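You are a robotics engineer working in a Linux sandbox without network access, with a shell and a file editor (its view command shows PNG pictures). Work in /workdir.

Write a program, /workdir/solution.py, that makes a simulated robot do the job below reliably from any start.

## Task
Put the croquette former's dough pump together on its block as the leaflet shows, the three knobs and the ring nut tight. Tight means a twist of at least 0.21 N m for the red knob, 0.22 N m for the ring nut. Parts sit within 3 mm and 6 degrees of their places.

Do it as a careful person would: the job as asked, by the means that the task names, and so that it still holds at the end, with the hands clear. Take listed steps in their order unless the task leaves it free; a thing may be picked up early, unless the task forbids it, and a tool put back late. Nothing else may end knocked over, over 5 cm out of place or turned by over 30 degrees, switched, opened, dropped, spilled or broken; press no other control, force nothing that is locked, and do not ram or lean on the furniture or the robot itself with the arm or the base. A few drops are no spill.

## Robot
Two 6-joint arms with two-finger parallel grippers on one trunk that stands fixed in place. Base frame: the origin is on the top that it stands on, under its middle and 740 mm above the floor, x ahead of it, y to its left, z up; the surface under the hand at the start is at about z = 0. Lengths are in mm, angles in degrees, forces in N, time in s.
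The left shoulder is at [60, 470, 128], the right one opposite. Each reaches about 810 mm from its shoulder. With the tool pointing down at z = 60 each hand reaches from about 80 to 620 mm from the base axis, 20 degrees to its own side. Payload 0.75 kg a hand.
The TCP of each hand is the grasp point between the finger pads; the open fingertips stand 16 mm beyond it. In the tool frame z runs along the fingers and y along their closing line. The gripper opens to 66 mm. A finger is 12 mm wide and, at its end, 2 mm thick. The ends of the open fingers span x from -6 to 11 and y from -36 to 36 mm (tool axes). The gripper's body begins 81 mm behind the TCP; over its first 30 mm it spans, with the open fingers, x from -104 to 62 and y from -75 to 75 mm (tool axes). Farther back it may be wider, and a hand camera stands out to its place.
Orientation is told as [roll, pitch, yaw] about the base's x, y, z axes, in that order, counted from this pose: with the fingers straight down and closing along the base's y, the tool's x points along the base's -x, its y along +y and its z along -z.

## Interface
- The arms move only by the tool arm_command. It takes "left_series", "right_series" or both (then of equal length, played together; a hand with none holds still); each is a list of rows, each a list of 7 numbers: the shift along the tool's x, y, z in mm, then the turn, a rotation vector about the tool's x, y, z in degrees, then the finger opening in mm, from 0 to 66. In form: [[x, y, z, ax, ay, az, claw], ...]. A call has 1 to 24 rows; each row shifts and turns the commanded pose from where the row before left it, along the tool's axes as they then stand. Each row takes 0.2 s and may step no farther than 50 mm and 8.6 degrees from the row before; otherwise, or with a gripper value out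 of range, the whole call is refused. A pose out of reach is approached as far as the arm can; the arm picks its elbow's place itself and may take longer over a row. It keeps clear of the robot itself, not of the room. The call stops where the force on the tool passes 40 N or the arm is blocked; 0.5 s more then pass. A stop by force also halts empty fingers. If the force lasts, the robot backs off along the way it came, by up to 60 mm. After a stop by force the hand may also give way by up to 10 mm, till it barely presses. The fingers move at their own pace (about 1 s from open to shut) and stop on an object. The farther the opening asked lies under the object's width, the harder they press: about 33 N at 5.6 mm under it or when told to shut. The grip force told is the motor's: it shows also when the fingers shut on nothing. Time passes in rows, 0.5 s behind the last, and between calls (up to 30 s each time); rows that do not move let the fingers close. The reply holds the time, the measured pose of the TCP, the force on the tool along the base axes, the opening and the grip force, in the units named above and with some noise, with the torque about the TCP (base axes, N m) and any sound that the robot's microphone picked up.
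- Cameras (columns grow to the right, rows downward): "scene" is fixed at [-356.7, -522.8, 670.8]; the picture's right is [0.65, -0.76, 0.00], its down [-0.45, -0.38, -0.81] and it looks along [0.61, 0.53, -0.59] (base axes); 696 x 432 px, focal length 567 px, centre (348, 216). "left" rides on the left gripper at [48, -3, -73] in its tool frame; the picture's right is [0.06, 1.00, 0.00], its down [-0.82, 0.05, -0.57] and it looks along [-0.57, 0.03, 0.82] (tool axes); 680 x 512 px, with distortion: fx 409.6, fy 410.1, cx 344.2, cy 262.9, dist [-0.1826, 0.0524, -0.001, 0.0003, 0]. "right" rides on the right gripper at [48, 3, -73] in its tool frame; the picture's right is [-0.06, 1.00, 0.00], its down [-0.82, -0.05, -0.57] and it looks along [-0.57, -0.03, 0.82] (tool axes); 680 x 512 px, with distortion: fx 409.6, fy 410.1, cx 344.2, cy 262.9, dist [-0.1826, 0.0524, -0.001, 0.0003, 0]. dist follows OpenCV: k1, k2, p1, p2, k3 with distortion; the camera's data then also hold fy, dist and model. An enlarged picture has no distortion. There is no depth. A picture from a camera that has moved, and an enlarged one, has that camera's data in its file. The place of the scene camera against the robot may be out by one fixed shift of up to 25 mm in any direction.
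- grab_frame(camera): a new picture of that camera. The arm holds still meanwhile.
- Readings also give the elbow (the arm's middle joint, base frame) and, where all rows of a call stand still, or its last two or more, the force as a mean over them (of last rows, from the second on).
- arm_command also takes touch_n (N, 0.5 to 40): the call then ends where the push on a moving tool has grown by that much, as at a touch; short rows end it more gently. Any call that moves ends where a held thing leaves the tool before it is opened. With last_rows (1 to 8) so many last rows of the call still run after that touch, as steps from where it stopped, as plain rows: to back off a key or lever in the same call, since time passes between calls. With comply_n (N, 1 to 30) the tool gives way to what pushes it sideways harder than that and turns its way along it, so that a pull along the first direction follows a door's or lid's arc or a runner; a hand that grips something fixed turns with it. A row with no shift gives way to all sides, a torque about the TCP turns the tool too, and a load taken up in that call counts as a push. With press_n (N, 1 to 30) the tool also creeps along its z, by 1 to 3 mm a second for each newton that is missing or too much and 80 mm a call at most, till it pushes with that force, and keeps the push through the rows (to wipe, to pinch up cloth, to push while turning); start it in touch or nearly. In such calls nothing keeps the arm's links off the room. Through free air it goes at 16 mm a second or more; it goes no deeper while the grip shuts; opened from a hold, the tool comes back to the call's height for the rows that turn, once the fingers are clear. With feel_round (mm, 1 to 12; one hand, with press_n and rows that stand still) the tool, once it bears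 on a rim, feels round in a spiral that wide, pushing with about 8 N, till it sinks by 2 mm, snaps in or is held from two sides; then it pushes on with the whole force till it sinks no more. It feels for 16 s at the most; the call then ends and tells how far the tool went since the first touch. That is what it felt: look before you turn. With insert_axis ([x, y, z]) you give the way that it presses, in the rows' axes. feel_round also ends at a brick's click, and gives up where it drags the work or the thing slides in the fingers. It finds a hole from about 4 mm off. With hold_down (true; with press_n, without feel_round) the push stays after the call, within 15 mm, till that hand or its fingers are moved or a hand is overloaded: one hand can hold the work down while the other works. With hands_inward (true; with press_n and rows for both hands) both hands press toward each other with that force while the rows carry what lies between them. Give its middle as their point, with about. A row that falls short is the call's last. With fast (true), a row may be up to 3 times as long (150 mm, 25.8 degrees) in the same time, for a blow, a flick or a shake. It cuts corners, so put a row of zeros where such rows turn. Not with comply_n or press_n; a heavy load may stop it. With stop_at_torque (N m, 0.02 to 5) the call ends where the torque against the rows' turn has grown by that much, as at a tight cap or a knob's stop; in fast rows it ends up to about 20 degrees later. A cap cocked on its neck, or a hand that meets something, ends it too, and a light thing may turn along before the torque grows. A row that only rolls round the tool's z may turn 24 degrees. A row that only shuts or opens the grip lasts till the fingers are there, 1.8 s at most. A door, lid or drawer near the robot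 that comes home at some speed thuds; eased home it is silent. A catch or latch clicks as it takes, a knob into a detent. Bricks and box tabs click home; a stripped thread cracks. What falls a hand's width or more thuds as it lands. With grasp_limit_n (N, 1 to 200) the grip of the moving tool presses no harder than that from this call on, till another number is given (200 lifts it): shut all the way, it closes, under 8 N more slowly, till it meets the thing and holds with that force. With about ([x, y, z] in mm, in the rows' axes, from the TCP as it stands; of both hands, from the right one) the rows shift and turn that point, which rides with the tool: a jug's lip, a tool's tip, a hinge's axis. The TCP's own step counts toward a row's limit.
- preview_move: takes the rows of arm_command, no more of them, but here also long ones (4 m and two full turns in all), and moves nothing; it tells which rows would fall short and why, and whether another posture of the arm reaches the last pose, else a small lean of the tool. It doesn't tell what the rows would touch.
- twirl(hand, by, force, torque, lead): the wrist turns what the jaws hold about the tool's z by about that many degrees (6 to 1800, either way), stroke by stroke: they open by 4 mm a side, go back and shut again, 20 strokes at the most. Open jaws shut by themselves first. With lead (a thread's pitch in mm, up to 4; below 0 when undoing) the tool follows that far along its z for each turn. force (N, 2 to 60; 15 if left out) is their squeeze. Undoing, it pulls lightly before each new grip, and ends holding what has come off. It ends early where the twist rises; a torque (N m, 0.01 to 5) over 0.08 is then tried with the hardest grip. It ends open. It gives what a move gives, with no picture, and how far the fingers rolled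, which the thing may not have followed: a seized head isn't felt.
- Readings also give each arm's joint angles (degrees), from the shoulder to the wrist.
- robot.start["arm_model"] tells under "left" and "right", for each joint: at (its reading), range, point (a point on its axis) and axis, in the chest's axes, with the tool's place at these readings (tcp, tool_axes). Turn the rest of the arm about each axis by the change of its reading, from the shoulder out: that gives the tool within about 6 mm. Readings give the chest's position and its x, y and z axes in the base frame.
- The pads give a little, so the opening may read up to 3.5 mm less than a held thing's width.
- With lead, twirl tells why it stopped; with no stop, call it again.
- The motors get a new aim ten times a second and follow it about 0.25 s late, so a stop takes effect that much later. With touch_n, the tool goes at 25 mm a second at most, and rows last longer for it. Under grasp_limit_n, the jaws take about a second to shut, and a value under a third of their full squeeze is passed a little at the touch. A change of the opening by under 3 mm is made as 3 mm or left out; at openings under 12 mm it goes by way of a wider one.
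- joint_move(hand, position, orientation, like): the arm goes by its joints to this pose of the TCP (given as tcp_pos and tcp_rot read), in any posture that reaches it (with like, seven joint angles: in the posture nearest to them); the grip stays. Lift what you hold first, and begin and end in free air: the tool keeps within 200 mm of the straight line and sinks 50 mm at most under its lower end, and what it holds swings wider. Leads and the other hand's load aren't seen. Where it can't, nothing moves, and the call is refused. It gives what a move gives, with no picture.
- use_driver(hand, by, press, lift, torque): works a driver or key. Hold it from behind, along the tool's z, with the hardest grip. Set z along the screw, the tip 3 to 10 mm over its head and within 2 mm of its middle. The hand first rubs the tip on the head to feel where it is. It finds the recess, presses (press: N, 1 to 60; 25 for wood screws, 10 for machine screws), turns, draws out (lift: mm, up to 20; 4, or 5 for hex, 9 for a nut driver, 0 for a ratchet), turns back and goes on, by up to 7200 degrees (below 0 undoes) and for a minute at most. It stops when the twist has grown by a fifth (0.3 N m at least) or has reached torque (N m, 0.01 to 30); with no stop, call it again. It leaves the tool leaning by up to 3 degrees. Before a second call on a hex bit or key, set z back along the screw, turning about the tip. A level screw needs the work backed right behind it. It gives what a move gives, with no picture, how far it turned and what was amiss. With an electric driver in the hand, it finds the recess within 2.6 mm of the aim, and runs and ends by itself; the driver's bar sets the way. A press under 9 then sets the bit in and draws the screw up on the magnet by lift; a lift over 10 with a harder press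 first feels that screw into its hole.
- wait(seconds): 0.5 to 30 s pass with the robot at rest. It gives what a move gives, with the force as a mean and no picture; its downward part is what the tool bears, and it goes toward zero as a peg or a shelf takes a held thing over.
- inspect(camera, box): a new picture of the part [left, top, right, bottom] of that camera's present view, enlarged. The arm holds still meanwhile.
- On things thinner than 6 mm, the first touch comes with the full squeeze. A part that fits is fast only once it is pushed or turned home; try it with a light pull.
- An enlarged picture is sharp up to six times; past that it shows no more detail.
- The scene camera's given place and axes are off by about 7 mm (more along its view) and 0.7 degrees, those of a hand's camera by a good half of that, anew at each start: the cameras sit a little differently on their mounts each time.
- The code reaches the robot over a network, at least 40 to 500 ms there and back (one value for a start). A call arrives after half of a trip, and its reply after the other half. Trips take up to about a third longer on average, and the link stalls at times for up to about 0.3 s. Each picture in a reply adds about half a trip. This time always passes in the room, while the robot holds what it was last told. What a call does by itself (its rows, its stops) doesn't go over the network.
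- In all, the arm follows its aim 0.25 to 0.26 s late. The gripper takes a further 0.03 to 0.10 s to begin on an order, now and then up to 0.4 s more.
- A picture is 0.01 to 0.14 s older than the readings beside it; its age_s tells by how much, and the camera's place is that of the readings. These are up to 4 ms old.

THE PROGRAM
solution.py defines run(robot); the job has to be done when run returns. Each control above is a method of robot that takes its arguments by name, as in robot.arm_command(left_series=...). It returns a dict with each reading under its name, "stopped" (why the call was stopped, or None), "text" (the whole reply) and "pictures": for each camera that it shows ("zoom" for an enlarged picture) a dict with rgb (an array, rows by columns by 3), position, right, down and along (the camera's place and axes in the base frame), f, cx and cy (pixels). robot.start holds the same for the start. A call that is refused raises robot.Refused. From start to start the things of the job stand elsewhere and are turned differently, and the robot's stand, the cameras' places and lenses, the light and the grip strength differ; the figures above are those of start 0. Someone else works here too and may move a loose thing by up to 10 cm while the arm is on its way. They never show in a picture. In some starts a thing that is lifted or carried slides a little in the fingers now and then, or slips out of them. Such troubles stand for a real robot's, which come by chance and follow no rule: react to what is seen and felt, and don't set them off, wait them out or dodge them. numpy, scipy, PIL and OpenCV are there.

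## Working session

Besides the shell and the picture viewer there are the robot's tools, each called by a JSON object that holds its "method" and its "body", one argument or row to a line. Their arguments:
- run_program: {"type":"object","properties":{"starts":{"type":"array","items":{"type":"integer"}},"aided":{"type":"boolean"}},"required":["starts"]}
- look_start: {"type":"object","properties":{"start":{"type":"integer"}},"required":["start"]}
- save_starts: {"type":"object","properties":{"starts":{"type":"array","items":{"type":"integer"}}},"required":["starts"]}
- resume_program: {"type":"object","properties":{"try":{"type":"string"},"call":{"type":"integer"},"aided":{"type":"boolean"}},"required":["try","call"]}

Start 0 reads:
t: 0.0
left_tcp_pos: [336.9, 104.2, 233.8]
left_tcp_rot: [1.0, 0.7, -0.4]
left_force: [0.0, 0.2, -0.4]
left_wrist_torque: [-0.03, -0.02, 0.02]
left_gripper_width: 65.9
left_grasp_force: 0.1
left_joint angles: [52.8, 21.9, 0.0, 58.6, 0.0, 100.7, 52.4]
left_elbow: [161.3, 337.2, 384.1]
right_tcp_pos: [344.8, -235.3, 235.3]
right_tcp_rot: [-0.7, 0.8, 0.2]
right_force: [0.1, 0.1, 0.5]
right_wrist_torque: [-0.01, 0.0, -0.01]
right_gripper_width: 65.9
right_grasp_force: 0.1
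right_joint angles: [39.5, 2.6, 0.0, 85.5, 0.0, 93.1, 39.2]
right_elbow: [116.0, -423.0, 424.9]
chest position: [0.1, -0.0, 127.9]
chest axes: [[1.0, -0.0002, 0.0], [0.0002, 1.0, 0.0], [0.0, 0.0, 1.0]]
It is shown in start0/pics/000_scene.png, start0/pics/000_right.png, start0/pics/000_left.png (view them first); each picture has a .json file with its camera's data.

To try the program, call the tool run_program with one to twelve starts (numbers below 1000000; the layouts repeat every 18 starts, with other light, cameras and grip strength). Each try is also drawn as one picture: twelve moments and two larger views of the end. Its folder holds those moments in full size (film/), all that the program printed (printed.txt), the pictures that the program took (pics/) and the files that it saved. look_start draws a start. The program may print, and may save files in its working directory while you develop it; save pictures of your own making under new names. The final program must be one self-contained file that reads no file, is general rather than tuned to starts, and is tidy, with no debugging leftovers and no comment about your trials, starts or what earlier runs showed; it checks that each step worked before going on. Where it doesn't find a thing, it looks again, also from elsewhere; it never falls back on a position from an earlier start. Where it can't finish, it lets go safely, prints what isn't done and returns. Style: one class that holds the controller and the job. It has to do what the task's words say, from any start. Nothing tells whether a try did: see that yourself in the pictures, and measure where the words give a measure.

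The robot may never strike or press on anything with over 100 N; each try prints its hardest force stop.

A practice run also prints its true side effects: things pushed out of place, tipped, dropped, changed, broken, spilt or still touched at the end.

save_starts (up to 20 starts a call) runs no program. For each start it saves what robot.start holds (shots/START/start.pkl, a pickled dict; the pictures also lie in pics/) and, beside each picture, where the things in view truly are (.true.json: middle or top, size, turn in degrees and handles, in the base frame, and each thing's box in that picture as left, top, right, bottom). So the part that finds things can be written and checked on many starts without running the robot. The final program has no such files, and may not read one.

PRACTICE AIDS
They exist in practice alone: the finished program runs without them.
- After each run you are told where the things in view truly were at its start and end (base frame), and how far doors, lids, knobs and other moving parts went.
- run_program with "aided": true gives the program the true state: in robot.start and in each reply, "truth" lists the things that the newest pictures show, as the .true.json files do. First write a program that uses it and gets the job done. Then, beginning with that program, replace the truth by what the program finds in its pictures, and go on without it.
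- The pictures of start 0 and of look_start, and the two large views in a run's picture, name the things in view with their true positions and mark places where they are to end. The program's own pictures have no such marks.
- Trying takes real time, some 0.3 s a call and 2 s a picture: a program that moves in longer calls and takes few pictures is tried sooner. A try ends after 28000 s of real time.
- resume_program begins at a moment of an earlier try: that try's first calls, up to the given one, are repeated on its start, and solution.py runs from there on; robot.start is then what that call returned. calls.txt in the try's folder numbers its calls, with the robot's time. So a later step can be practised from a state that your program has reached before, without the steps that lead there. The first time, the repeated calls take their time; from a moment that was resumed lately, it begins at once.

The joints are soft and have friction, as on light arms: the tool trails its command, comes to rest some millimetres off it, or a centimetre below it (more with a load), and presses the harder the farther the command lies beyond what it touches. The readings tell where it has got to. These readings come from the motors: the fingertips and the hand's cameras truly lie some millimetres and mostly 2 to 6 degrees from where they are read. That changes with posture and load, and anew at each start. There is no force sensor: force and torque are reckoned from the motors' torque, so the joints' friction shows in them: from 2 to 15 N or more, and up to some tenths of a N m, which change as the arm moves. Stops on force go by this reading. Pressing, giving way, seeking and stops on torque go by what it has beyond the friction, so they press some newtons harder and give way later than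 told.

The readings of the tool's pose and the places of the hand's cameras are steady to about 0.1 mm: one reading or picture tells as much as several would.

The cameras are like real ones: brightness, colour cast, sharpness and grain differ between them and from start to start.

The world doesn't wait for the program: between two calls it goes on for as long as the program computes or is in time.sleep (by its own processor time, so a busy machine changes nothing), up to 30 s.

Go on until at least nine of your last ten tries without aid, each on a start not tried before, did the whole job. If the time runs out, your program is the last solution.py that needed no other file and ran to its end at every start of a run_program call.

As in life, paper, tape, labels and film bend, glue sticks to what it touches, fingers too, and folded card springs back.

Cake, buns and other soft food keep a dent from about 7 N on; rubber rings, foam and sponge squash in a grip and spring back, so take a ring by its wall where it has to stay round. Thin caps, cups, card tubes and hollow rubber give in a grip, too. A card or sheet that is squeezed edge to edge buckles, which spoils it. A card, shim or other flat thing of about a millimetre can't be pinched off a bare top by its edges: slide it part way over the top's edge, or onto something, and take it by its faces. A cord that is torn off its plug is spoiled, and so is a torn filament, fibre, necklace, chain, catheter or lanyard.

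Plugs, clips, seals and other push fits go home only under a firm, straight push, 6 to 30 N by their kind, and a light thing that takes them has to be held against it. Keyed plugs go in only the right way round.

```bash
cd /workdir; ls -laR . | head -50; cat start0/pics/*.json; nproc; free -g; python3 -V; pip list 2>/dev/null
```

```text
.:
total 16
drwxr-xr-x  4 agent agent 4096 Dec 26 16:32 .
drwxr-xr-x 22 root  root  4096 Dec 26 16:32 ..
drwxr-xr-x  2 agent agent 4096 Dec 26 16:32 pics
drwxr-xr-x  3 agent agent 4096 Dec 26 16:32 start0

./pics:
total 8
drwxr-xr-x 2 agent agent 4096 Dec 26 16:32 .
drwxr-xr-x 4 agent agent 4096 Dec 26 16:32 ..

./start0:
total 12
drwxr-xr-x 3 agent agent 4096 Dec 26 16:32 .
drwxr-xr-x 4 agent agent 4096 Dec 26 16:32 ..
drwxr-xr-x 2 agent agent 4096 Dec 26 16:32 pics

./start0/pics:
total 1380
drwxr-xr-x 2 agent agent   4096 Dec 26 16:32 .
drwxr-xr-x 3 agent agent   4096 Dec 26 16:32 ..
-rw-r--r-- 1 agent agent    273 Jan  1  1970 000_left.json
-rw-r--r-- 1 agent agent 502535 Jan  1  1970 000_left.png
-rw-r--r-- 1 agent agent    276 Jan  1  1970 000_right.json
-rw-r--r-- 1 agent agent 381308 Jan  1  1970 000_right.png
-rw-r--r-- 1 agent agent    197 Jan  1  1970 000_scene.json
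-rw-r--r-- 1 agent agent 502665 Jan  1  1970 000_scene.png
{"position": [290.2, 100.8, 307.9], "right": [-0.0533, 0.9985, 0.0177], "down": [0.8242, 0.0339, 0.5653], "along": [0.5638, 0.0447, -0.8247], "f": 409.6, "cx": 344.2, "cy": 262.9, "fy": 410.1, "dist": [-0.1826, 0.0524, -0.001, 0.0003, 0], "model": "radial", "age_s": 0.045}{"position": [297.6, -231.6, 308.0], "right": [0.0549, 0.9983, -0.0144], "down": [0.8251, -0.0372, 0.5638], "along": [0.5623, -0.0429, -0.8258], "f": 409.6, "cx": 344.2, "cy": 262.9, "fy": 410.1, "dist": [-0.1826, 0.0524, -0.001, 0.0003, 0], "model": "radial", "age_s": 0.037}{"position": [-356.7, -522.8, 670.8], "right": [0.6512, -0.7589, 0.0], "down": [-0.4482, -0.3846, -0.8069], "along": [0.6124, 0.5255, -0.5906], "f": 566.8, "cx": 348.0, "cy": 216.0, "age_s": 0.041}2
               total        used        free      shared  buff/cache   available
Mem:               3           0           3           0           0           3
Swap:              0           0           0
Python 3.13.15
```

View /workdir/start0/pics/000_scene.png

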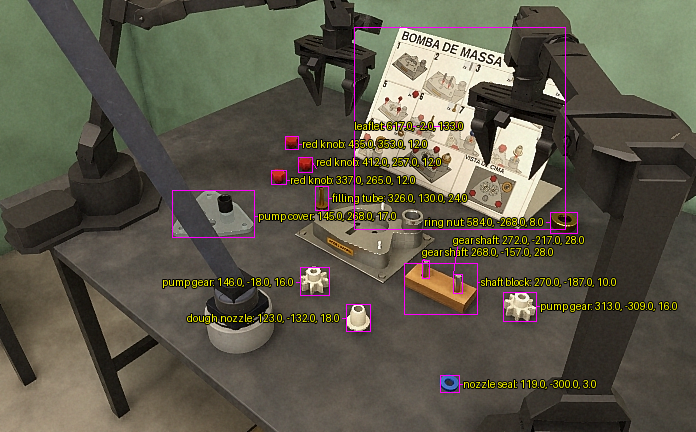

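View /workdir/start0/pics/000_right.png

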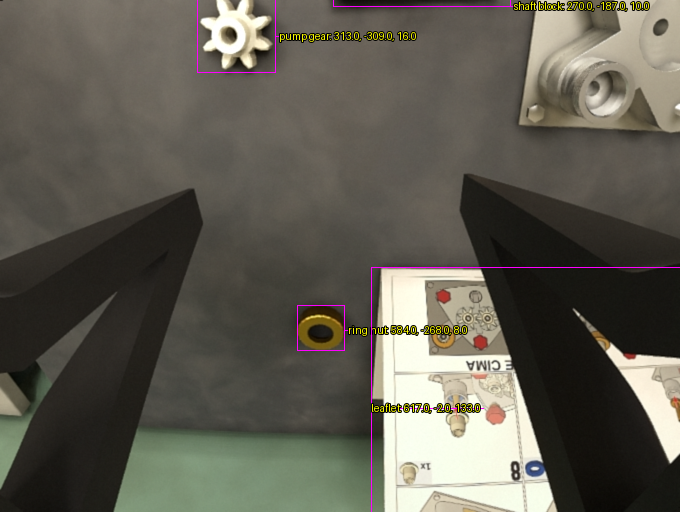

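View /workdir/start0/pics/000_left.png

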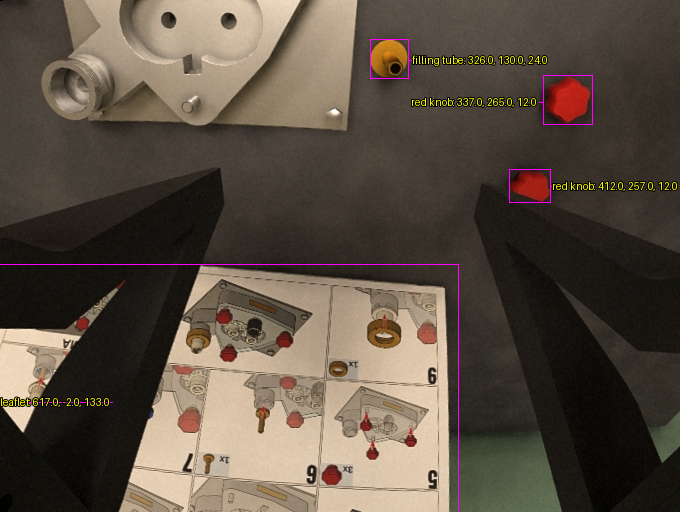

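{"method": "save_starts", "body": {
  "starts": [0,1,2,3,4,5,6,7,8,9,10,11,12,13,14,15,16,17]
}}

```text
shots/0: start.pkl, pics/000_scene.true.json, pics/000_right.true.json, pics/000_left.true.json
shots/1: start.pkl, pics/000_scene.true.json, pics/000_right.true.json, pics/000_left.true.json
shots/2: start.pkl, pics/000_scene.true.json, pics/000_right.true.json, pics/000_left.true.json
shots/3: start.pkl, pics/000_scene.true.json, pics/000_right.true.json, pics/000_left.true.json
shots/4: start.pkl, pics/000_scene.true.json, pics/000_right.true.json, pics/000_left.true.json
shots/5: start.pkl, pics/000_scene.true.json, pics/000_right.true.json, pics/000_left.true.json
shots/6: start.pkl, pics/000_scene.true.json, pics/000_right.true.json, pics/000_left.true.json
shots/7: start.pkl, pics/000_scene.true.json, pics/000_right.true.json, pics/000_left.true.json
shots/8: start.pkl, pics/000_scene.true.json, pics/000_right.true.json, pics/000_left.true.json
shots/9: start.pkl, pics/000_scene.true.json, pics/000_right.true.json, pics/000_left.true.json
shots/10: start.pkl, pics/000_scene.true.json, pics/000_right.true.json, pics/000_left.true.json
shots/11: start.pkl, pics/000_scene.true.json, pics/000_right.true.json, pics/000_left.true.json
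shots/12: start.pkl, pics/000_scene.true.json, pics/000_right.true.json, pics/000_left.true.json
shots/13: start.pkl, pics/000_scene.true.json, pics/000_right.true.json, pics/000_left.true.json
shots/14: start.pkl, pics/000_scene.true.json, pics/000_right.true.json, pics/000_left.true.json
shots/15: start.pkl, pics/000_scene.true.json, pics/000_right.true.json, pics/000_left.true.json
shots/16: start.pkl, pics/000_scene.true.json, pics/000_right.true.json, pics/000_left.true.json
shots/17: start.pkl, pics/000_scene.true.json, pics/000_right.true.json, pics/000_left.true.json
```

```bash
cd /workdir; ls -R shots/0; cat shots/0/pics/000_scene.true.json; python3 -c "
import pickle
s=pickle.load(open('shots/0/start.pkl','rb'))
for k,v in s.items():
    if k=='pictures':
        for c,p in v.items(): print(c,{a:(b if a!='rgb' else b.shape) for a,b in p.items()})
    else: print(k,repr(v))
"; python3 -c "
import cv2,scipy,numpy,PIL;print(cv2.__version__,scipy.__version__,numpy.__version__,PIL.__version__)"; python3 -c "import matplotlib"; which gcc g++ cc
```

```text
shots/0:
pics
start.pkl

shots/0/pics:
000_left.json
000_left.png
000_left.true.json
000_right.json
000_right.png
000_right.true.json
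000_scene.json
000_scene.png
000_scene.true.json
{"time_s": 0.0, "things": [{"name": "gear shaft", "centre": [268.0, -157.0, 28.0], "size": [10.0, 10.0, 47.0], "yaw": -87.0, "tilt": 0, "foot_top_z": [4.0, 51.0], "box": [422, 260, 429, 278]}, {"name": "pump gear", "centre": [313.0, -309.0, 16.0], "size": [49.0, 49.0, 32.0], "yaw": 154.0, "tilt": 0, "foot_top_z": [0.0, 32.0], "box": [503, 292, 536, 321]}, {"name": "gear shaft", "centre": [272.0, -217.0, 28.0], "size": [10.0, 10.0, 47.0], "yaw": -87.0, "tilt": 0, "foot_top_z": [4.0, 51.0], "box": [453, 274, 462, 293]}, {"name": "pump gear", "centre": [146.0, -18.0, 16.0], "size": [49.0, 49.0, 32.0], "yaw": 122.0, "tilt": 0, "foot_top_z": [0.0, 32.0], "box": [300, 267, 329, 295]}, {"name": "pump cover", "centre": [145.0, 268.0, 17.0], "size": [170.0, 141.0, 34.0], "yaw": 81.0, "tilt": 0, "foot_top_z": [0.0, 34.0], "box": [172, 190, 254, 237]}, {"name": "filling tube", "centre": [326.0, 130.0, 24.0], "size": [26.0, 26.0, 48.0], "yaw": 161.0, "tilt": 0, "foot_top_z": [0.0, 48.0], "box": [315, 186, 328, 210]}, {"name": "nozzle seal", "centre": [119.0, -300.0, 3.0], "size": [25.0, 25.0, 5.0], "yaw": -151.0, "tilt": 0, "foot_top_z": [0.0, 5.0], "box": [440, 375, 459, 392]}, {"name": "dough nozzle", "centre": [123.0, -132.0, 18.0], "size": [36.0, 36.0, 36.0], "yaw": -121.0, "tilt": 0, "foot_top_z": [0.0, 36.0], "box": [346, 304, 370, 331]}, {"name": "red knob", "centre": [337.0, 265.0, 12.0], "size": [30.0, 31.0, 23.0], "yaw": 37.0, "tilt": 0, "foot_top_z": [0.0, 23.0], "box": [271, 170, 286, 184]}, {"name": "red knob", "centre": [412.0, 257.0, 12.0], "size": [30.0, 31.0, 23.0], "yaw": 120.0, "tilt": 0, "foot_top_z": [0.0, 23.0], "box": [298, 157, 312, 172]}, {"name": "red knob", "centre": [465.0, 353.0, 12.0], "size": [30.0, 31.0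, 23.0], "yaw": -119.0, "tilt": 0, "foot_top_z": [0.0, 23.0], "box": [285, 136, 298, 149]}, {"name": "ring nut", "centre": [584.0, -268.0, 8.0], "size": [48.0, 48.0, 16.0], "yaw": 153.0, "tilt": 0, "foot_top_z": [0.0, 16.0], "box": [550, 212, 577, 233]}, {"name": "shaft block", "centre": [270.0, -187.0, 10.0], "size": [110.0, 45.0, 20.0], "yaw": -87.0, "tilt": 0, "foot_top_z": [0.0, 20.0], "box": [404, 263, 477, 314]}, {"name": "leaflet", "centre": [617.0, -2.0, 133.0], "size": [420.0, 193.0, 265.0], "yaw": -92.0, "tilt": 0, "foot_top_z": [0.0, 265.0], "box": [354, 27, 565, 229]}]}stopped None
text 't: 0.0\nleft_tcp_pos: [336.9, 104.2, 233.8]\nleft_tcp_rot: [1.0, 0.7, -0.4]\nleft_force: [0.0, 0.2, -0.4]\nleft_wrist_torque: [-0.03, -0.02, 0.02]\nleft_gripper_width: 65.9\nleft_grasp_force: 0.1\nleft_joint angles: [52.8, 21.9, 0.0, 58.6, 0.0, 100.7, 52.4]\nleft_elbow: [161.3, 337.2, 384.1]\nright_tcp_pos: [344.8, -235.3, 235.3]\nright_tcp_rot: [-0.7, 0.8, 0.2]\nright_force: [0.1, 0.1, 0.5]\nright_wrist_torque: [-0.01, 0.0, -0.01]\nright_gripper_width: 65.9\nright_grasp_force: 0.1\nright_joint angles: [39.5, 2.6, 0.0, 85.5, 0.0, 93.1, 39.2]\nright_elbow: [116.0, -423.0, 424.9]\nchest position: [0.1, -0.0, 127.9]\nchest axes: [[1.0, -0.0002, 0.0], [0.0002, 1.0, 0.0], [0.0, 0.0, 1.0]]'
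t 0.0
left_tcp_pos [336.9, 104.2, 233.8]
left_tcp_rot [1.0, 0.7, -0.4]
left_force [0.0, 0.2, -0.4]
left_wrist_torque [-0.03, -0.02, 0.02]
left_gripper_width 65.9
left_grasp_force 0.1
left_joint angles [52.8, 21.9, 0.0, 58.6, 0.0, 100.7, 52.4]
left_elbow [161.3, 337.2, 384.1]
right_tcp_pos [344.8, -235.3, 235.3]
right_tcp_rot [-0.7, 0.8, 0.2]
right_force [0.1, 0.1, 0.5]
right_wrist_torque [-0.01, 0.0, -0.01]
right_gripper_width 65.9
right_grasp_force 0.1
right_joint angles [39.5, 2.6, 0.0, 85.5, 0.0, 93.1, 39.2]
right_elbow [116.0, -423.0, 424.9]
chest position [0.1, -0.0, 127.9]
chest axes [[1.0, -0.0002, 0.0], [0.0002, 1.0, 0.0], [0.0, 0.0, 1.0]]
scene {'position': array([-356.7, -522.8,  670.8]), 'right': array([ 0.6512, -0.7589,  0.    ]), 'down': array([-0.4482, -0.3846, -0.8069]), 'along': array([ 0.6124,  0.5255, -0.5906]), 'f': 566.8, 'cx': 348.0, 'cy': 216.0, 'age_s': 0.041, 'rgb': (432, 696, 3)}
right {'position': array([ 297.6, -231.6,  308. ]), 'right': array([ 0.0549,  0.9983, -0.0144]), 'down': array([ 0.8251, -0.0372,  0.5638]), 'along': array([ 0.5623, -0.0429, -0.8258]), 'f': 409.6, 'cx': 344.2, 'cy': 262.9, 'fy': 410.1, 'dist': array([-0.1826,  0.0524, -0.001 ,  0.0003,  0.    ]), 'model': 'radial', 'age_s': 0.037, 'rgb': (512, 680, 3)}
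left {'position': array([290.2, 100.8, 307.9]), 'right': array([-0.0533,  0.9985,  0.0177]), 'down': array([0.8242, 0.0339, 0.5653]), 'along': array([ 0.5638,  0.0447, -0.8247]), 'f': 409.6, 'cx': 344.2, 'cy': 262.9, 'fy': 410.1, 'dist': array([-0.1826,  0.0524, -0.001 ,  0.0003,  0.    ]), 'model': 'radial', 'age_s': 0.045, 'rgb': (512, 680, 3)}
arm_model {'left': {'at': [52.85, 21.92, 0.0, 58.65, 0.02, 100.71, 52.39], 'range': [[-175.0, 175.0], [-104.0, 70.0], [0.0, 0.0], [2.0, 178.0], [-175.0, 175.0], [-105.0, 126.0], [-175.0, 175.0]], 'point': [[60.0, 470.0, -48.0], [60.0, 470.0, 0.0], [60.0, 470.0, 0.0], [161.0, 336.7, 256.1], [280.2, 179.5, 288.9], [339.7, 100.8, 305.3], [338.3, 102.7, 200.5]], 'axis': [[0.0, 0.0, -1.0], [0.797, 0.6039, 0.0], [0.0, 0.0, 0.0], [0.797, 0.6039, 0.0], [-0.5958, 0.7863, -0.1638], [0.7971, 0.6039, -0.0003], [0.0137, -0.0176, 0.9998]], 'slides': [False, False, False, False, False, False, False], 'tcp': [337.1, 104.3, 105.6], 'tool_axes': [[-0.9999, 0.0072, 0.013], [0.0074, 0.9998, 0.0175], [-0.0129, 0.0176, -0.9998]]}, 'right': {'at': [39.47, 2.63, 0.0, 85.48, -0.01, 93.05, 39.19], 'range': [[-175.0, 175.0], [-104.0, 70.0], [0.0, 0.0], [2.0, 178.0], [-175.0, 175.0], [-105.0, 126.0], [-175.0, 175.0]], 'point': [[60.0, -470.0, -48.0], [60.0, -470.0, 0.0], [60.0, -470.0, 0.0], [116.5, -423.4, 297.0], [270.8, -296.4, 303.6], [348.0, -232.8, 306.9], [346.4, -234.2, 202.2]], 'axis': [[0.0, 0.0, 1.0], [-0.6357, 0.7719, 0.0], [0.0, 0.0, 0.0], [-0.6357, 0.7719, 0.0], [0.7715, 0.6354, 0.0331], [-0.6357, 0.7719, -0.0001], [-0.0155, -0.0129, -0.9998]], 'slides': [False, False, False, False, False, False, False], 'tcp': [345.0, -235.4, 107.2], 'tool_axes': [[-0.9999, -0.004, 0.0147], [-0.0042, 0.9999, -0.0129], [-0.0147, -0.0129, -0.9998]]}}
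4.12.0 1.16.1 2.3.5 12.3.0Traceback (most recent call last):
  File "<string>", line 1, in <module>
    import matplotlib
ModuleNotFoundError: No module named 'matplotlib'
which: no gcc in (/usr/local/sbin:/usr/local/bin:/usr/sbin:/usr/bin:/sbin:/bin)
which: no g++ in (/usr/local/sbin:/usr/local/bin:/usr/sbin:/usr/bin:/sbin:/bin)
which: no cc in (/usr/local/sbin:/usr/local/bin:/usr/sbin:/usr/bin:/sbin:/bin)
```

```bash
cd /workdir; mkdir -p dev view; cat > dev/montage.py <<'E'
import sys,cv2,numpy as np
def montage(files,out,cols=3,scale=1.0):
    ims=[cv2.imread(f) if isinstance(f,str) else f for f in files]
    ims=[cv2.resize(i,None,fx=scale,fy=scale,interpolation=cv2.INTER_AREA if scale<1 else cv2.INTER_CUBIC) for i in ims]
    h=max(i.shape[0] for i in ims);w=max(i.shape[1] for i in ims)
    rows=(len(ims)+cols-1)//cols
    M=np.zeros((rows*h,cols*w,3),np.uint8)
    for k,i in enumerate(ims):
        M[(k//cols)*h:(k//cols)*h+i.shape[0],(k%cols)*w:(k%cols)*w+i.shape[1]]=i
    cv2.imwrite(out,M)
if __name__=='__main__':
    montage(sys.argv[4:],sys.argv[1],int(sys.argv[2]),float(sys.argv[3]))
E
python3 dev/montage.py view/a.png 3 0.9 shots/{0,1,2,3,4,5,6,7,8}/pics/000_scene.png
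python3 dev/montage.py view/b.png 3 0.9 shots/{9,10,11,12,13,14,15,16,17}/pics/000_scene.png
python3 - <<'E'
import json
for s in range(18):
    d={}
    allt=[]
    for c in ['scene','left','right']:
        for t in json.load(open(f'/workdir/shots/{s}/pics/000_{c}.true.json'))['things']:
            k=(t['name'],tuple(t['centre']))
            d[k]=t
    print(s,'; '.join(f"{k[0]} {int(k[1][0])},{int(k[1][1])},{int(k[1][2])} y{int(t['yaw'])}" for k,t in sorted(d.items())))
E
```

```text
0 dough nozzle 123,-132,18 y-121; filling tube 326,130,24 y161; gear shaft 268,-157,28 y-87; gear shaft 272,-217,28 y-87; leaflet 617,-2,133 y-92; nozzle seal 119,-300,3 y-151; pump cover 145,268,17 y81; pump gear 146,-18,16 y122; pump gear 313,-309,16 y154; red knob 337,265,12 y37; red knob 412,257,12 y120; red knob 465,353,12 y-119; ring nut 584,-268,8 y153; shaft block 270,-187,10 y-87
1 dough nozzle 592,-235,18 y-76; filling tube 482,-227,24 y-143; gear shaft 292,-104,28 y-86; gear shaft 296,-164,28 y-86; leaflet 613,40,133 y-100; nozzle seal 202,-200,3 y112; pump cover 135,266,17 y-134; pump gear 105,-201,16 y-28; pump gear 177,-106,16 y77; red knob 403,-130,12 y-19; red knob 438,162,12 y-53; red knob 439,309,12 y-76; ring nut 404,-373,8 y-50; shaft block 294,-134,10 y-86
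2 dough nozzle 554,-181,18 y-71; filling tube 497,-393,24 y-72; leaflet 658,89,133 y-88; nozzle seal 206,-435,3 y-151; pump cover 130,169,17 y94; pump gear 407,-184,16 y-32; pump gear 471,59,16 y14; red knob 291,157,12 y122; red knob 360,454,12 y-28; red knob 483,-140,12 y47; ring nut 415,-299,8 y68; shaft block 203,-225,10 y-122
3 dough nozzle 389,-297,18 y94; filling tube 407,267,24 y-59; gear shaft 371,-106,28 y-77; gear shaft 385,-164,28 y-77; leaflet 613,34,133 y-88; nozzle seal 457,-62,3 y130; pump cover 218,335,17 y75; pump gear 201,-206,16 y174; pump gear 478,-245,16 y-65; red knob 394,59,12 y124; red knob 432,157,12 y-60; red knob 451,91,12 y78; ring nut 79,-320,8 y12; shaft block 378,-135,10 y-77
4 dough nozzle 369,-394,18 y-97; filling tube 449,-26,24 y-118; gear shaft 260,-168,28 y-82; gear shaft 268,-227,28 y-82; leaflet 656,-1,133 y-88; nozzle seal 481,-110,3 y-155; pump cover 281,216,17 y7; pump gear 358,-227,16 y-168; pump gear 478,-183,16 y138; red knob 316,425,12 y-165; red knob 459,31,12 y134; red knob 489,125,12 y-165; ring nut 265,-312,8 y-130; shaft block 264,-197,10 y-82
5 dough nozzle 502,-191,18 y69; filling tube 160,94,24 y-1; gear shaft 424,-239,28 y-99; gear shaft 433,-180,28 y-99; leaflet 665,-56,133 y-90; nozzle seal 157,-163,3 y4; pump cover 390,388,17 y-3; pump gear 344,184,16 y19; pump gear 468,-90,16 y2; red knob 393,-26,12 y77; red knob 450,53,12 y-12; red knob 457,217,12 y-98; ring nut 267,-388,8 y-29; shaft block 429,-210,10 y-99
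6 dough nozzle 390,-154,18 y-90; filling tube 485,0,24 y-130; gear shaft 292,-230,28 y-72; gear shaft 311,-287,28 y-72; leaflet 654,3,133 y-92; nozzle seal 99,-278,3 y18; pump cover 147,279,17 y-55; pump gear 91,-155,16 y-134; pump gear 436,-229,16 y180; red knob 346,186,12 y-17; red knob 486,347,12 y-76; red knob 501,124,12 y-14; ring nut 207,-395,8 y-81; shaft block 302,-258,10 y-72
7 dough nozzle 447,-303,18 y94; filling tube 437,-7,24 y130; gear shaft 353,-175,28 y-109; gear shaft 373,-118,28 y-109; leaflet 626,19,133 y-90; nozzle seal 117,14,3 y-8; pump cover 189,290,17 y-139; pump gear 126,-271,16 y90; pump gear 141,-103,16 y-114; red knob 207,-120,12 y100; red knob 351,229,12 y117; red knob 391,149,12 y-164; ring nut 338,-302,8 y-174; shaft block 363,-146,10 y-109
8 dough nozzle 401,110,18 y-119; filling tube 472,-231,24 y-23; gear shaft 315,-227,28 y-80; gear shaft 325,-287,28 y-80; nozzle seal 150,-298,3 y-94; pump cover 236,303,17 y-76; pump gear 167,-110,16 y-172; pump gear 210,-472,16 y20; red knob 247,145,12 y122; red knob 292,463,12 y6; red knob 409,-123,12 y58; ring nut 385,-456,8 y91; shaft block 320,-257,10 y-80
9 dough nozzle 200,-146,18 y149; filling tube 473,154,24 y46; gear shaft 356,-188,28 y-104; gear shaft 371,-130,28 y-104; leaflet 664,117,133 y-92; nozzle seal 410,-52,3 y-47; pump cover 126,256,17 y-156; pump gear 453,86,16 y126; pump gear 456,-276,16 y-73; red knob 363,393,12 y82; red knob 366,296,12 y-179; red knob 459,313,12 y56; shaft block 363,-159,10 y-104
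10 dough nozzle 451,-266,18 y71; filling tube 327,-165,24 y49; gear shaft 350,-291,28 y-96; gear shaft 356,-232,28 y-96; leaflet 651,17,133 y-94; nozzle seal 433,-14,3 y61; pump cover 71,198,17 y-147; pump gear 131,-233,16 y-118; pump gear 218,-179,16 y-89; red knob 166,32,12 y129; red knob 381,179,12 y2; red knob 393,255,12 y93; ring nut 174,-96,8 y64; shaft block 353,-262,10 y-96
11 dough nozzle 255,-62,18 y-107; filling tube 104,-4,24 y-9; gear shaft 305,-196,28 y-95; gear shaft 310,-136,28 y-95; leaflet 593,69,133 y-85; nozzle seal 382,20,3 y-139; pump cover 247,411,17 y107; pump gear 215,-232,16 y40; pump gear 387,-157,16 y17; red knob 117,243,12 y112; red knob 282,245,12 y-170; red knob 445,120,12 y7; ring nut 229,-328,8 y132; shaft block 307,-166,10 y-95
12 dough nozzle 512,12,18 y136; filling tube 275,-323,24 y4; gear shaft 221,-76,28 y-81; gear shaft 230,-135,28 y-81; leaflet 673,163,133 y-91; nozzle seal 430,-186,3 y73; pump cover 265,395,17 y-95; pump gear 43,-242,16 y-6; pump gear 157,104,16 y-120; red knob 418,351,12 y103; red knob 423,292,12 y-171; red knob 503,171,12 y-136; ring nut 252,-240,8 y90; shaft block 225,-105,10 y-81
13 dough nozzle 409,-142,18 y17; filling tube 200,-96,24 y-122; gear shaft 287,-166,28 y-105; gear shaft 303,-108,28 y-105; leaflet 605,153,133 y-87; nozzle seal 363,-218,3 y72; pump cover 51,197,17 y-90; pump gear 70,-109,16 y-42; pump gear 450,30,16 y-70; red knob 316,314,12 y-97; red knob 351,254,12 y-130; red knob 448,351,12 y-43; ring nut 233,-359,8 y-135; shaft block 295,-137,10 y-105
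14 dough nozzle 425,-403,18 y71; filling tube 438,-178,24 y154; gear shaft 259,-276,28 y-88; gear shaft 261,-336,28 y-88; nozzle seal 459,-318,3 y39; pump cover 138,218,17 y109; pump gear 182,-344,16 y179; pump gear 400,-57,16 y145; red knob 289,104,12 y-159; red knob 298,-204,12 y-75; red knob 431,84,12 y-30; ring nut 256,-443,8 y48; shaft block 260,-306,10 y-88
15 dough nozzle 476,-11,18 y-116; filling tube 337,-362,24 y136; gear shaft 340,-181,28 y-88; gear shaft 341,-241,28 y-88; leaflet 668,11,133 y-89; nozzle seal 452,-138,3 y-134; pump cover 250,335,17 y-48; pump gear 223,-147,16 y180; pump gear 481,-363,16 y38; red knob 266,154,12 y109; red knob 339,191,12 y-177; ring nut 453,-216,8 y-135; shaft block 341,-211,10 y-88
16 dough nozzle 249,-167,18 y-85; filling tube 274,135,24 y149; gear shaft 444,-126,28 y-110; gear shaft 464,-70,28 y-110; leaflet 656,-3,133 y-88; nozzle seal 417,39,3 y-13; pump cover 214,289,17 y-27; pump gear 328,-303,16 y68; pump gear 450,-345,16 y139; red knob 123,36,12 y71; red knob 367,396,12 y-77; red knob 505,82,12 y102; ring nut 198,-261,8 y-166; shaft block 454,-98,10 y-110
17 dough nozzle 425,-182,18 y89; filling tube 455,75,24 y172; gear shaft 312,-121,28 y-111; gear shaft 333,-65,28 y-111; leaflet 674,83,133 y-89; nozzle seal 98,100,3 y-87; pump cover 283,435,17 y167; pump gear 151,-205,16 y49; pump gear 451,6,16 y120; red knob 161,80,12 y135; red knob 453,152,12 y62; red knob 469,283,12 y125; ring nut 494,-286,8 y-2; shaft block 323,-93,10 y-111
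```

View /workdir/view/a.png

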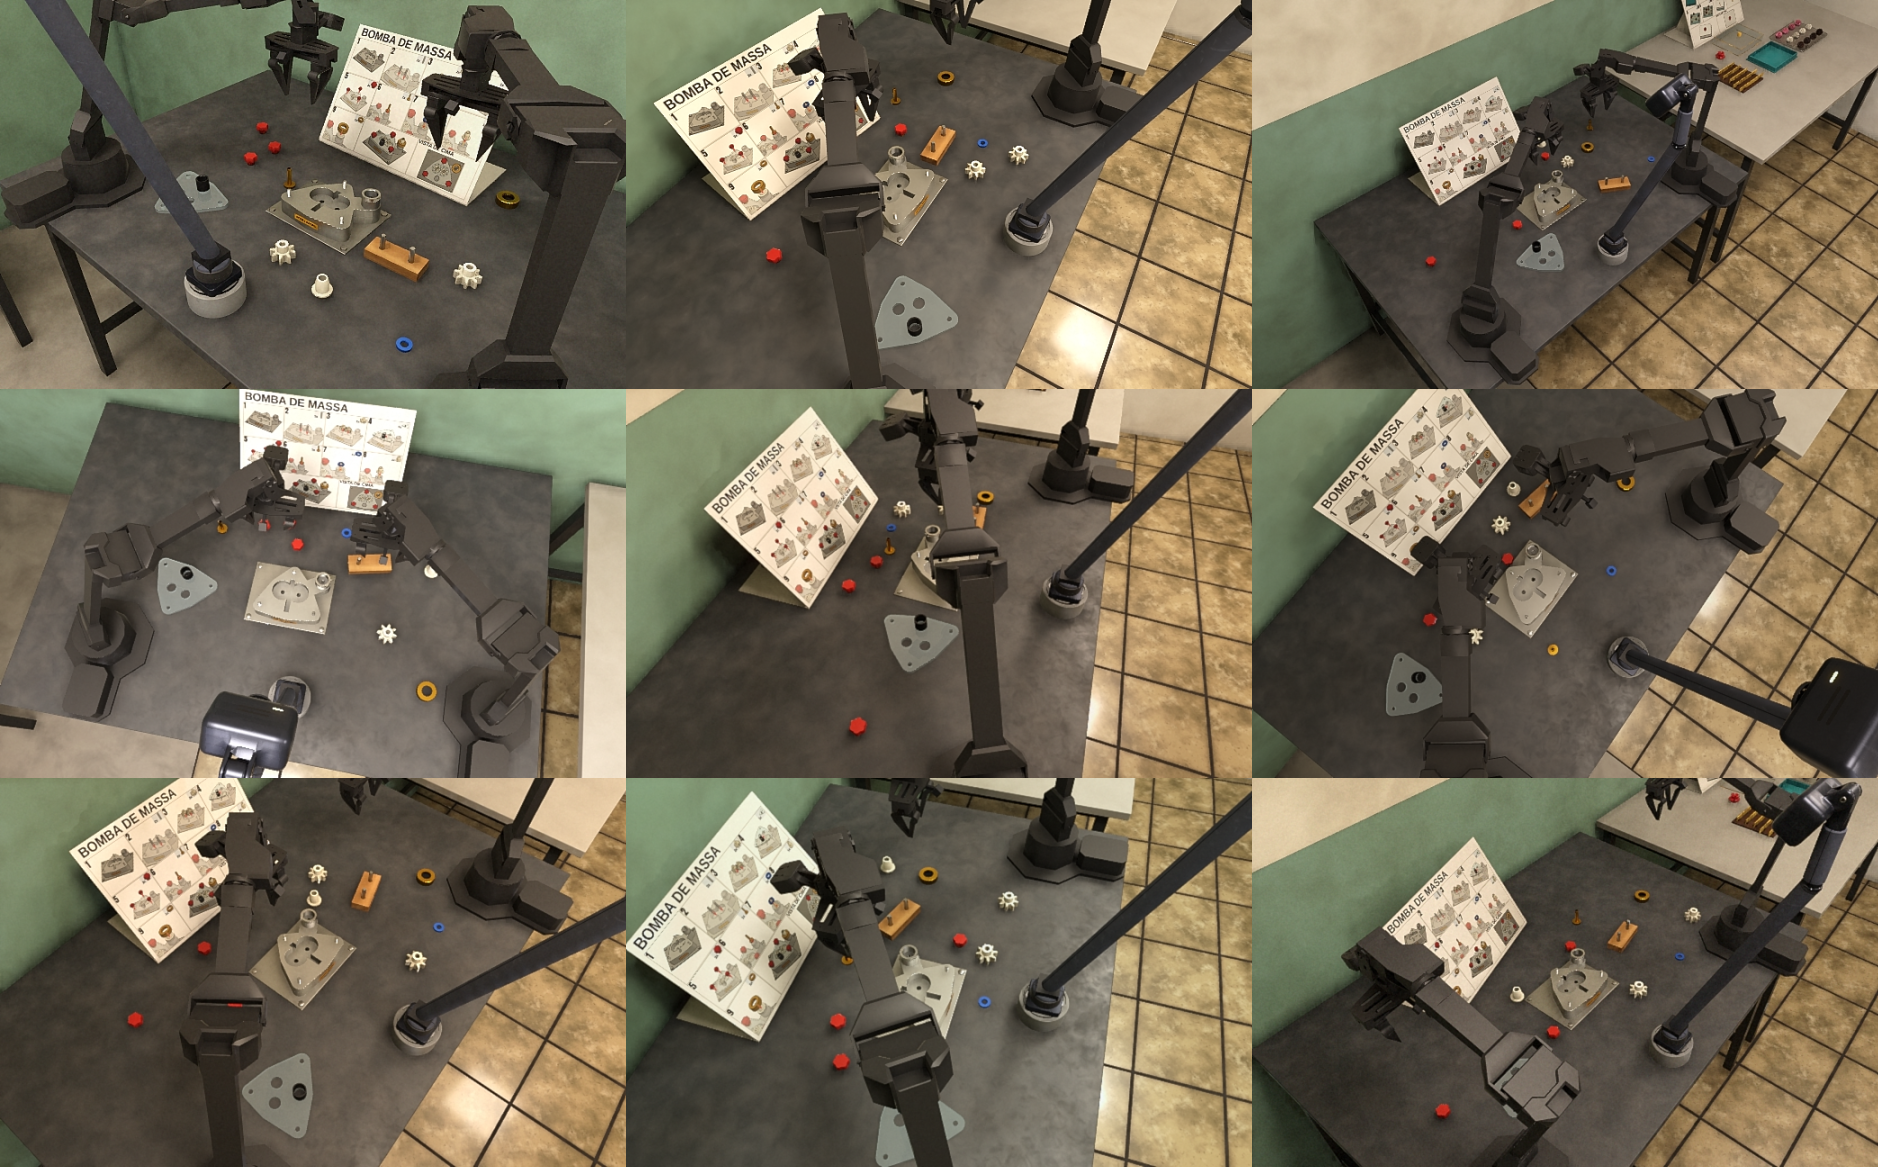

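View /workdir/view/b.png

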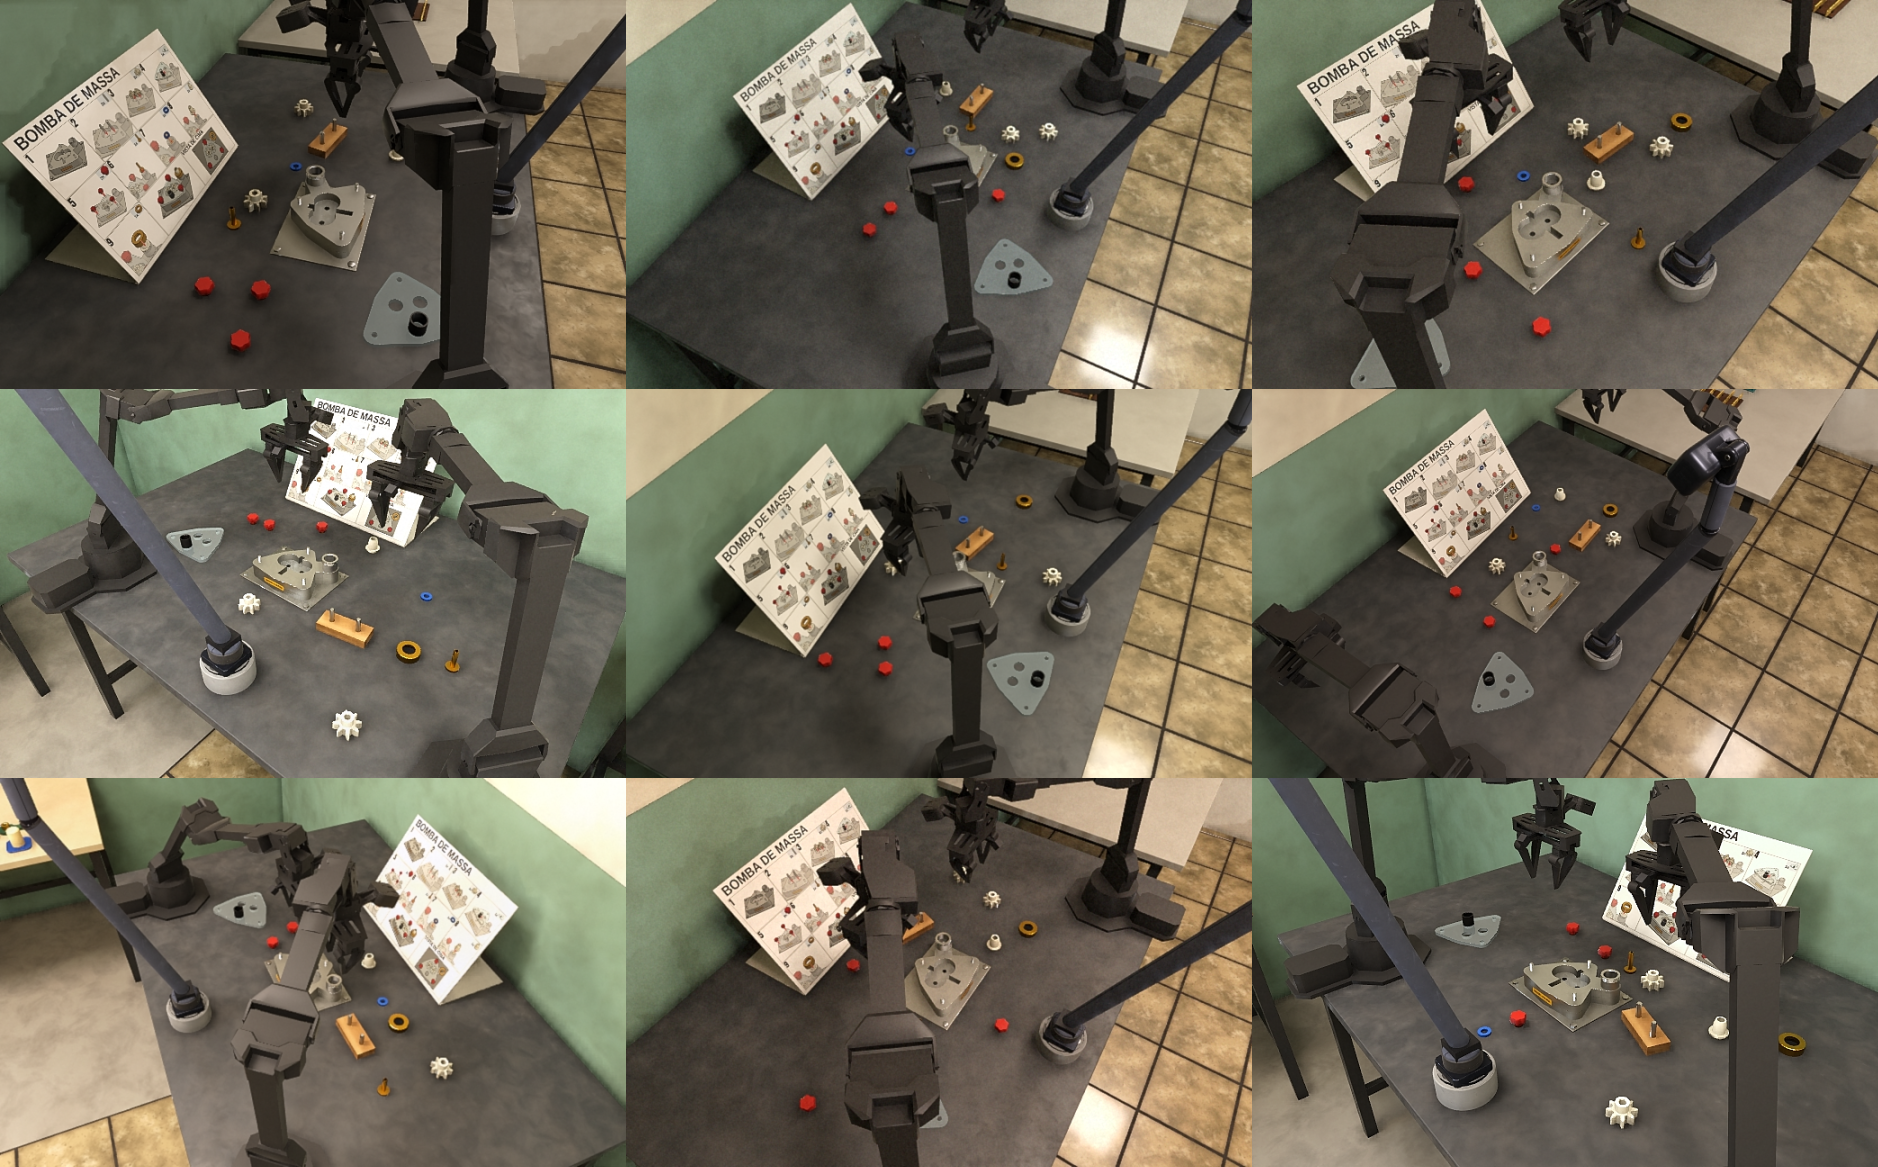

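```bash
cd /workdir; cat > dev/base.py <<'E'
import numpy as np, cv2, pickle, json
from scipy.spatial.transform import Rotation as Rot
DOWN=np.diag([-1.,1.,-1.])
def rpy(r): return Rot.from_euler('xyz',r,degrees=True).as_matrix()@DOWN
def torpy(R): return Rot.from_matrix(R@DOWN).as_euler('xyz',degrees=True)
class B:
    def __init__(s,robot):
        s.robot=robot; s.r=robot.start; s.n=0; s.claw={'left':66,'right':66}; s.log=[]
    def pose(s,h): return np.array(s.r[h+'_tcp_pos']),rpy(s.r[h+'_tcp_rot'])
    def call(s,name,**k):
        r=getattr(s.robot,name)(**k)
        if 'left_tcp_pos' in r: s.r=r
        s.log.append((name,k,{a:b for a,b in r.items() if a!='pictures'}))
        return r
    def show(s,h,tag=''):
        r=s.r; print(tag,'t',r['t'],r[h+'_tcp_pos'],r[h+'_tcp_rot'],'F',r[h+'_force'],'T',r[h+'_wrist_torque'],'w',r[h+'_gripper_width'],r[h+'_grasp_force'],r['stopped'])
    def rows(s,h,p,R,step=40,claw=None,ang=8):
        p0,R0=s.pose(h); p=np.array(p,float)
        rv=Rot.from_matrix(R0.T@R).as_rotvec(degrees=True)
        n=int(max(1,np.ceil(np.linalg.norm(p-p0)/step),np.ceil(np.linalg.norm(rv)/ang)))
        if claw is not None: s.claw[h]=claw
        out=[];Rc=R0
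        for i in range(n):
            out.append([*map(float,Rc.T@(p-p0)/n),*map(float,rv/n),s.claw[h]])
            Rc=Rc@Rot.from_rotvec(rv/n,degrees=True).as_matrix()
        return out
    def go(s,h,p,r,step=40,claw=None,**k):
        R=rpy(r) if np.ndim(r)==1 else r
        rows=s.rows(h,p,R,step,claw)
        while rows:
            res=s.call('arm_command',**{h+'_series':rows[:24]},**k); rows=rows[24:]
        s.show(h,'go %s %s'%(np.round(p,1),np.round(torpy(R),1)))
        return res
    def save(s,name,r,key):
        p=r['pictures'][key]
        cv2.imwrite(name+'.png',p['rgb'][...,::-1])
        pickle.dump({'pic':p,'r':{a:b for a,b in r.items() if a!='pictures'}},open(name+'.pkl','wb'))
        return p
    def grab(s,c,name): return s.save(name,s.call('grab_frame',camera=c),c)
    def zoom(s,c,box,name): return s.save(name,s.call('inspect',camera=c,box=box),'zoom')
E
cat > dev/e1.py <<'E'
def run(robot):
    b=B(robot)
    print(json.dumps(robot.start.get('truth')))
    r=b.go('right',[300,-400,260],[0,0,0])
    print(r['text']); print(list(r.keys()), list(r['pictures'].keys()))
    r=b.go('left',[300,400,260],[0,0,0])
    r=b.call('grab_frame',camera='scene'); print(r['text'],list(r.keys()))
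    for i,box in enumerate([[380,40,480,130],[460,40,560,140],[360,100,470,190],[450,120,560,230],[290,180,440,290],[170,185,260,245]]):
        p=b.zoom('scene',box,'sz%d'%i); print({k:(v if k!='rgb' else v.shape) for k,v in p.items()})
    print(b.log[-1])
    b.go('left',[350,0,260],[0,-20,0])
    b.grab('left','l0')
    b.go('left',[350,0,260],[0,-20,0])
    b.go('left',[350,0,260],[0,-20,0])
    for i in range(2):
        b.call('arm_command',left_series=[[0,0,0,0,0,0,66]]*2); b.show('left','still')
E
cat dev/base.py dev/e1.py > solution.py
```

```text
(no output)
```

{"method": "run_program", "body": {
  "starts": [0],
  "aided": true
}}

```text
start 0: the program ran to its end; ended at 12 s after 15 calls; force stops 0; side effects: none; picture: runs/002_start0/film.png
truly, at the start (base frame, mm): gear shaft middle [268.0, -157.0, 28.0], turned -87.0 degrees; pump gear middle [313.0, -309.0, 16.0], turned 154.0 degrees; gear shaft middle [272.0, -217.0, 28.0], turned -87.0 degrees; pump gear middle [146.0, -18.0, 16.0], turned 122.0 degrees; pump cover middle [145.0, 268.0, 17.0], turned 81.0 degrees; filling tube middle [326.0, 130.0, 24.0], turned 161.0 degrees; nozzle seal middle [119.0, -300.0, 3.0], turned -151.0 degrees; dough nozzle middle [123.0, -132.0, 18.0], turned -121.0 degrees; red knob middle [337.0, 265.0, 12.0], turned 37.0 degrees; red knob middle [412.0, 257.0, 12.0], turned 120.0 degrees; red knob middle [465.0, 353.0, 12.0], turned -119.0 degrees; ring nut middle [584.0, -268.0, 8.0], turned 153.0 degrees; shaft block middle [270.0, -187.0, 10.0], turned -87.0 degrees; leaflet middle [617.0, -2.0, 133.0], turned -92.0 degrees
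truly, at the end (base frame, mm): gear shaft middle [268.0, -157.0, 28.0], turned -87.0 degrees; pump gear middle [313.0, -309.0, 16.0], turned 154.0 degrees; gear shaft middle [272.0, -217.0, 28.0], turned -87.0 degrees; pump gear middle [146.0, -18.0, 16.0], turned 122.0 degrees; pump cover middle [145.0, 268.0, 17.0], turned 81.0 degrees; filling tube middle [326.0, 130.0, 24.0], turned 161.0 degrees; nozzle seal middle [119.0, -300.0, 3.0], turned -151.0 degrees; dough nozzle middle [123.0, -132.0, 18.0], turned -121.0 degrees; red knob middle [337.0, 265.0, 12.0], turned 37.0 degrees; red knob middle [412.0, 257.0, 12.0], turned 120.0 degrees; red knob middle [465.0, 353.0, 12.0], turned -119.0 degrees; ring nut middle [584.0, -268.0, 8.0], turned 153.0 degrees; shaft block middle [270.0, -187.0, 10.0], turned -87.0 degrees; leaflet middle [617.0, -2.0, 133.0], turned -92.0 degrees
it has an f, cx and cy of its own', '7.20 times; it has an f, cx and cy of its own': '', 'truth': [{'name': 'gear shaft', 'centre': [268.0, -157.0, 28.0], 'size': [10.0, 10.0, 47.0], 'yaw': -87.0, 'tilt': 0, 'foot_top_z': [4.0, 51.0]}, {'name': 'pump gear', 'centre': [313.0, -309.0, 16.0], 'size': [49.0, 49.0, 32.0], 'yaw': 154.0, 'tilt': 0, 'foot_top_z': [0.0, 32.0]}, {'name': 'gear shaft', 'centre': [272.0, -217.0, 28.0], 'size': [10.0, 10.0, 47.0], 'yaw': -87.0, 'tilt': 0, 'foot_top_z': [4.0, 51.0]}, {'name': 'pump gear', 'centre': [146.0, -18.0, 16.0], 'size': [49.0, 49.0, 32.0], 'yaw': 122.0, 'tilt': 0, 'foot_top_z': [0.0, 32.0]}, {'name': 'pump cover', 'centre': [145.0, 268.0, 17.0], 'size': [170.0, 141.0, 34.0], 'yaw': 81.0, 'tilt': 0, 'foot_top_z': [0.0, 34.0]}, {'name': 'filling tube', 'centre': [326.0, 130.0, 24.0], 'size': [26.0, 26.0, 48.0], 'yaw': 161.0, 'tilt': 0, 'foot_top_z':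 [0.0, 48.0]}, {'name': 'nozzle seal', 'centre': [119.0, -300.0, 3.0], 'size': [25.0, 25.0, 5.0], 'yaw': -151.0, 'tilt': 0, 'foot_top_z': [0.0, 5.0]}, {'name': 'dough nozzle', 'centre': [123.0, -132.0, 18.0], 'size': [36.0, 36.0, 36.0], 'yaw': -121.0, 'tilt': 0, 'foot_top_z': [0.0, 36.0]}, {'name': 'red knob', 'centre': [337.0, 265.0, 12.0], 'size': [30.0, 31.0, 23.0], 'yaw': 37.0, 'tilt': 0, 'foot_top_z': [0.0, 23.0]}, {'name': 'red knob', 'centre': [412.0, 257.0, 12.0], 'size': [30.0, 31.0, 23.0], 'yaw': 120.0, 'tilt': 0, 'foot_top_z': [0.0, 23.0]}, {'name': 'red knob', 'centre': [465.0, 353.0, 12.0], 'size': [30.0, 31.0, 23.0], 'yaw': -119.0, 'tilt': 0, 'foot_top_z': [0.0, 23.0]}, {'name': 'ring nut', 'centre': [584.0, -268.0, 8.0], 'size': [48.0, 48.0, 16.0], 'yaw': 153.0, 'tilt': 0, 'foot_top_z': [0.0, 16.0]}, {'name': 'shaft block', 'centre': [270.0, -187.0, 10.0], 'size': [110.0, 45.0, 20.0], 'yaw': -87.0, 'tilt': 0, 'foot_top_z': [0.0, 20.0]}]})
go [350   0 260] [  0. -20.   0.] t 8.3 [344.2, 3.8, 257.4] [0.8, -19.9, -0.5] F [-0.4, 1.4, 0.0] T [0.01, 0.05, 0.02] w 65.9 0.0 None
go [350   0 260] [  0. -20.   0.] t 9.3 [344.7, 3.5, 257.4] [0.7, -20.0, -0.5] F [-0.8, -0.2, 0.6] T [0.05, 0.05, 0.0] w 65.9 0.1 None
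go [350   0 260] [  0. -20.   0.] t 10.2 [344.6, 3.2, 256.0] [0.9, -20.0, -0.5] F [-0.7, 3.0, -0.6] T [-0.03, 0.05, -0.01] w 65.9 0.1 None
still t 11.2 [344.6, 3.1, 256.1] [0.9, -20.0, -0.5] F [-1.1, 1.9, -1.1] T [-0.04, -0.02, 0.0] w 65.9 0.0 None
still t 12.2 [344.7, 3.1, 256.1] [0.8, -20.0, -0.5] F [-0.9, 2.2, 0.1] T [-0.03, 0.01, 0.01] w 65.9 0.1 None
```

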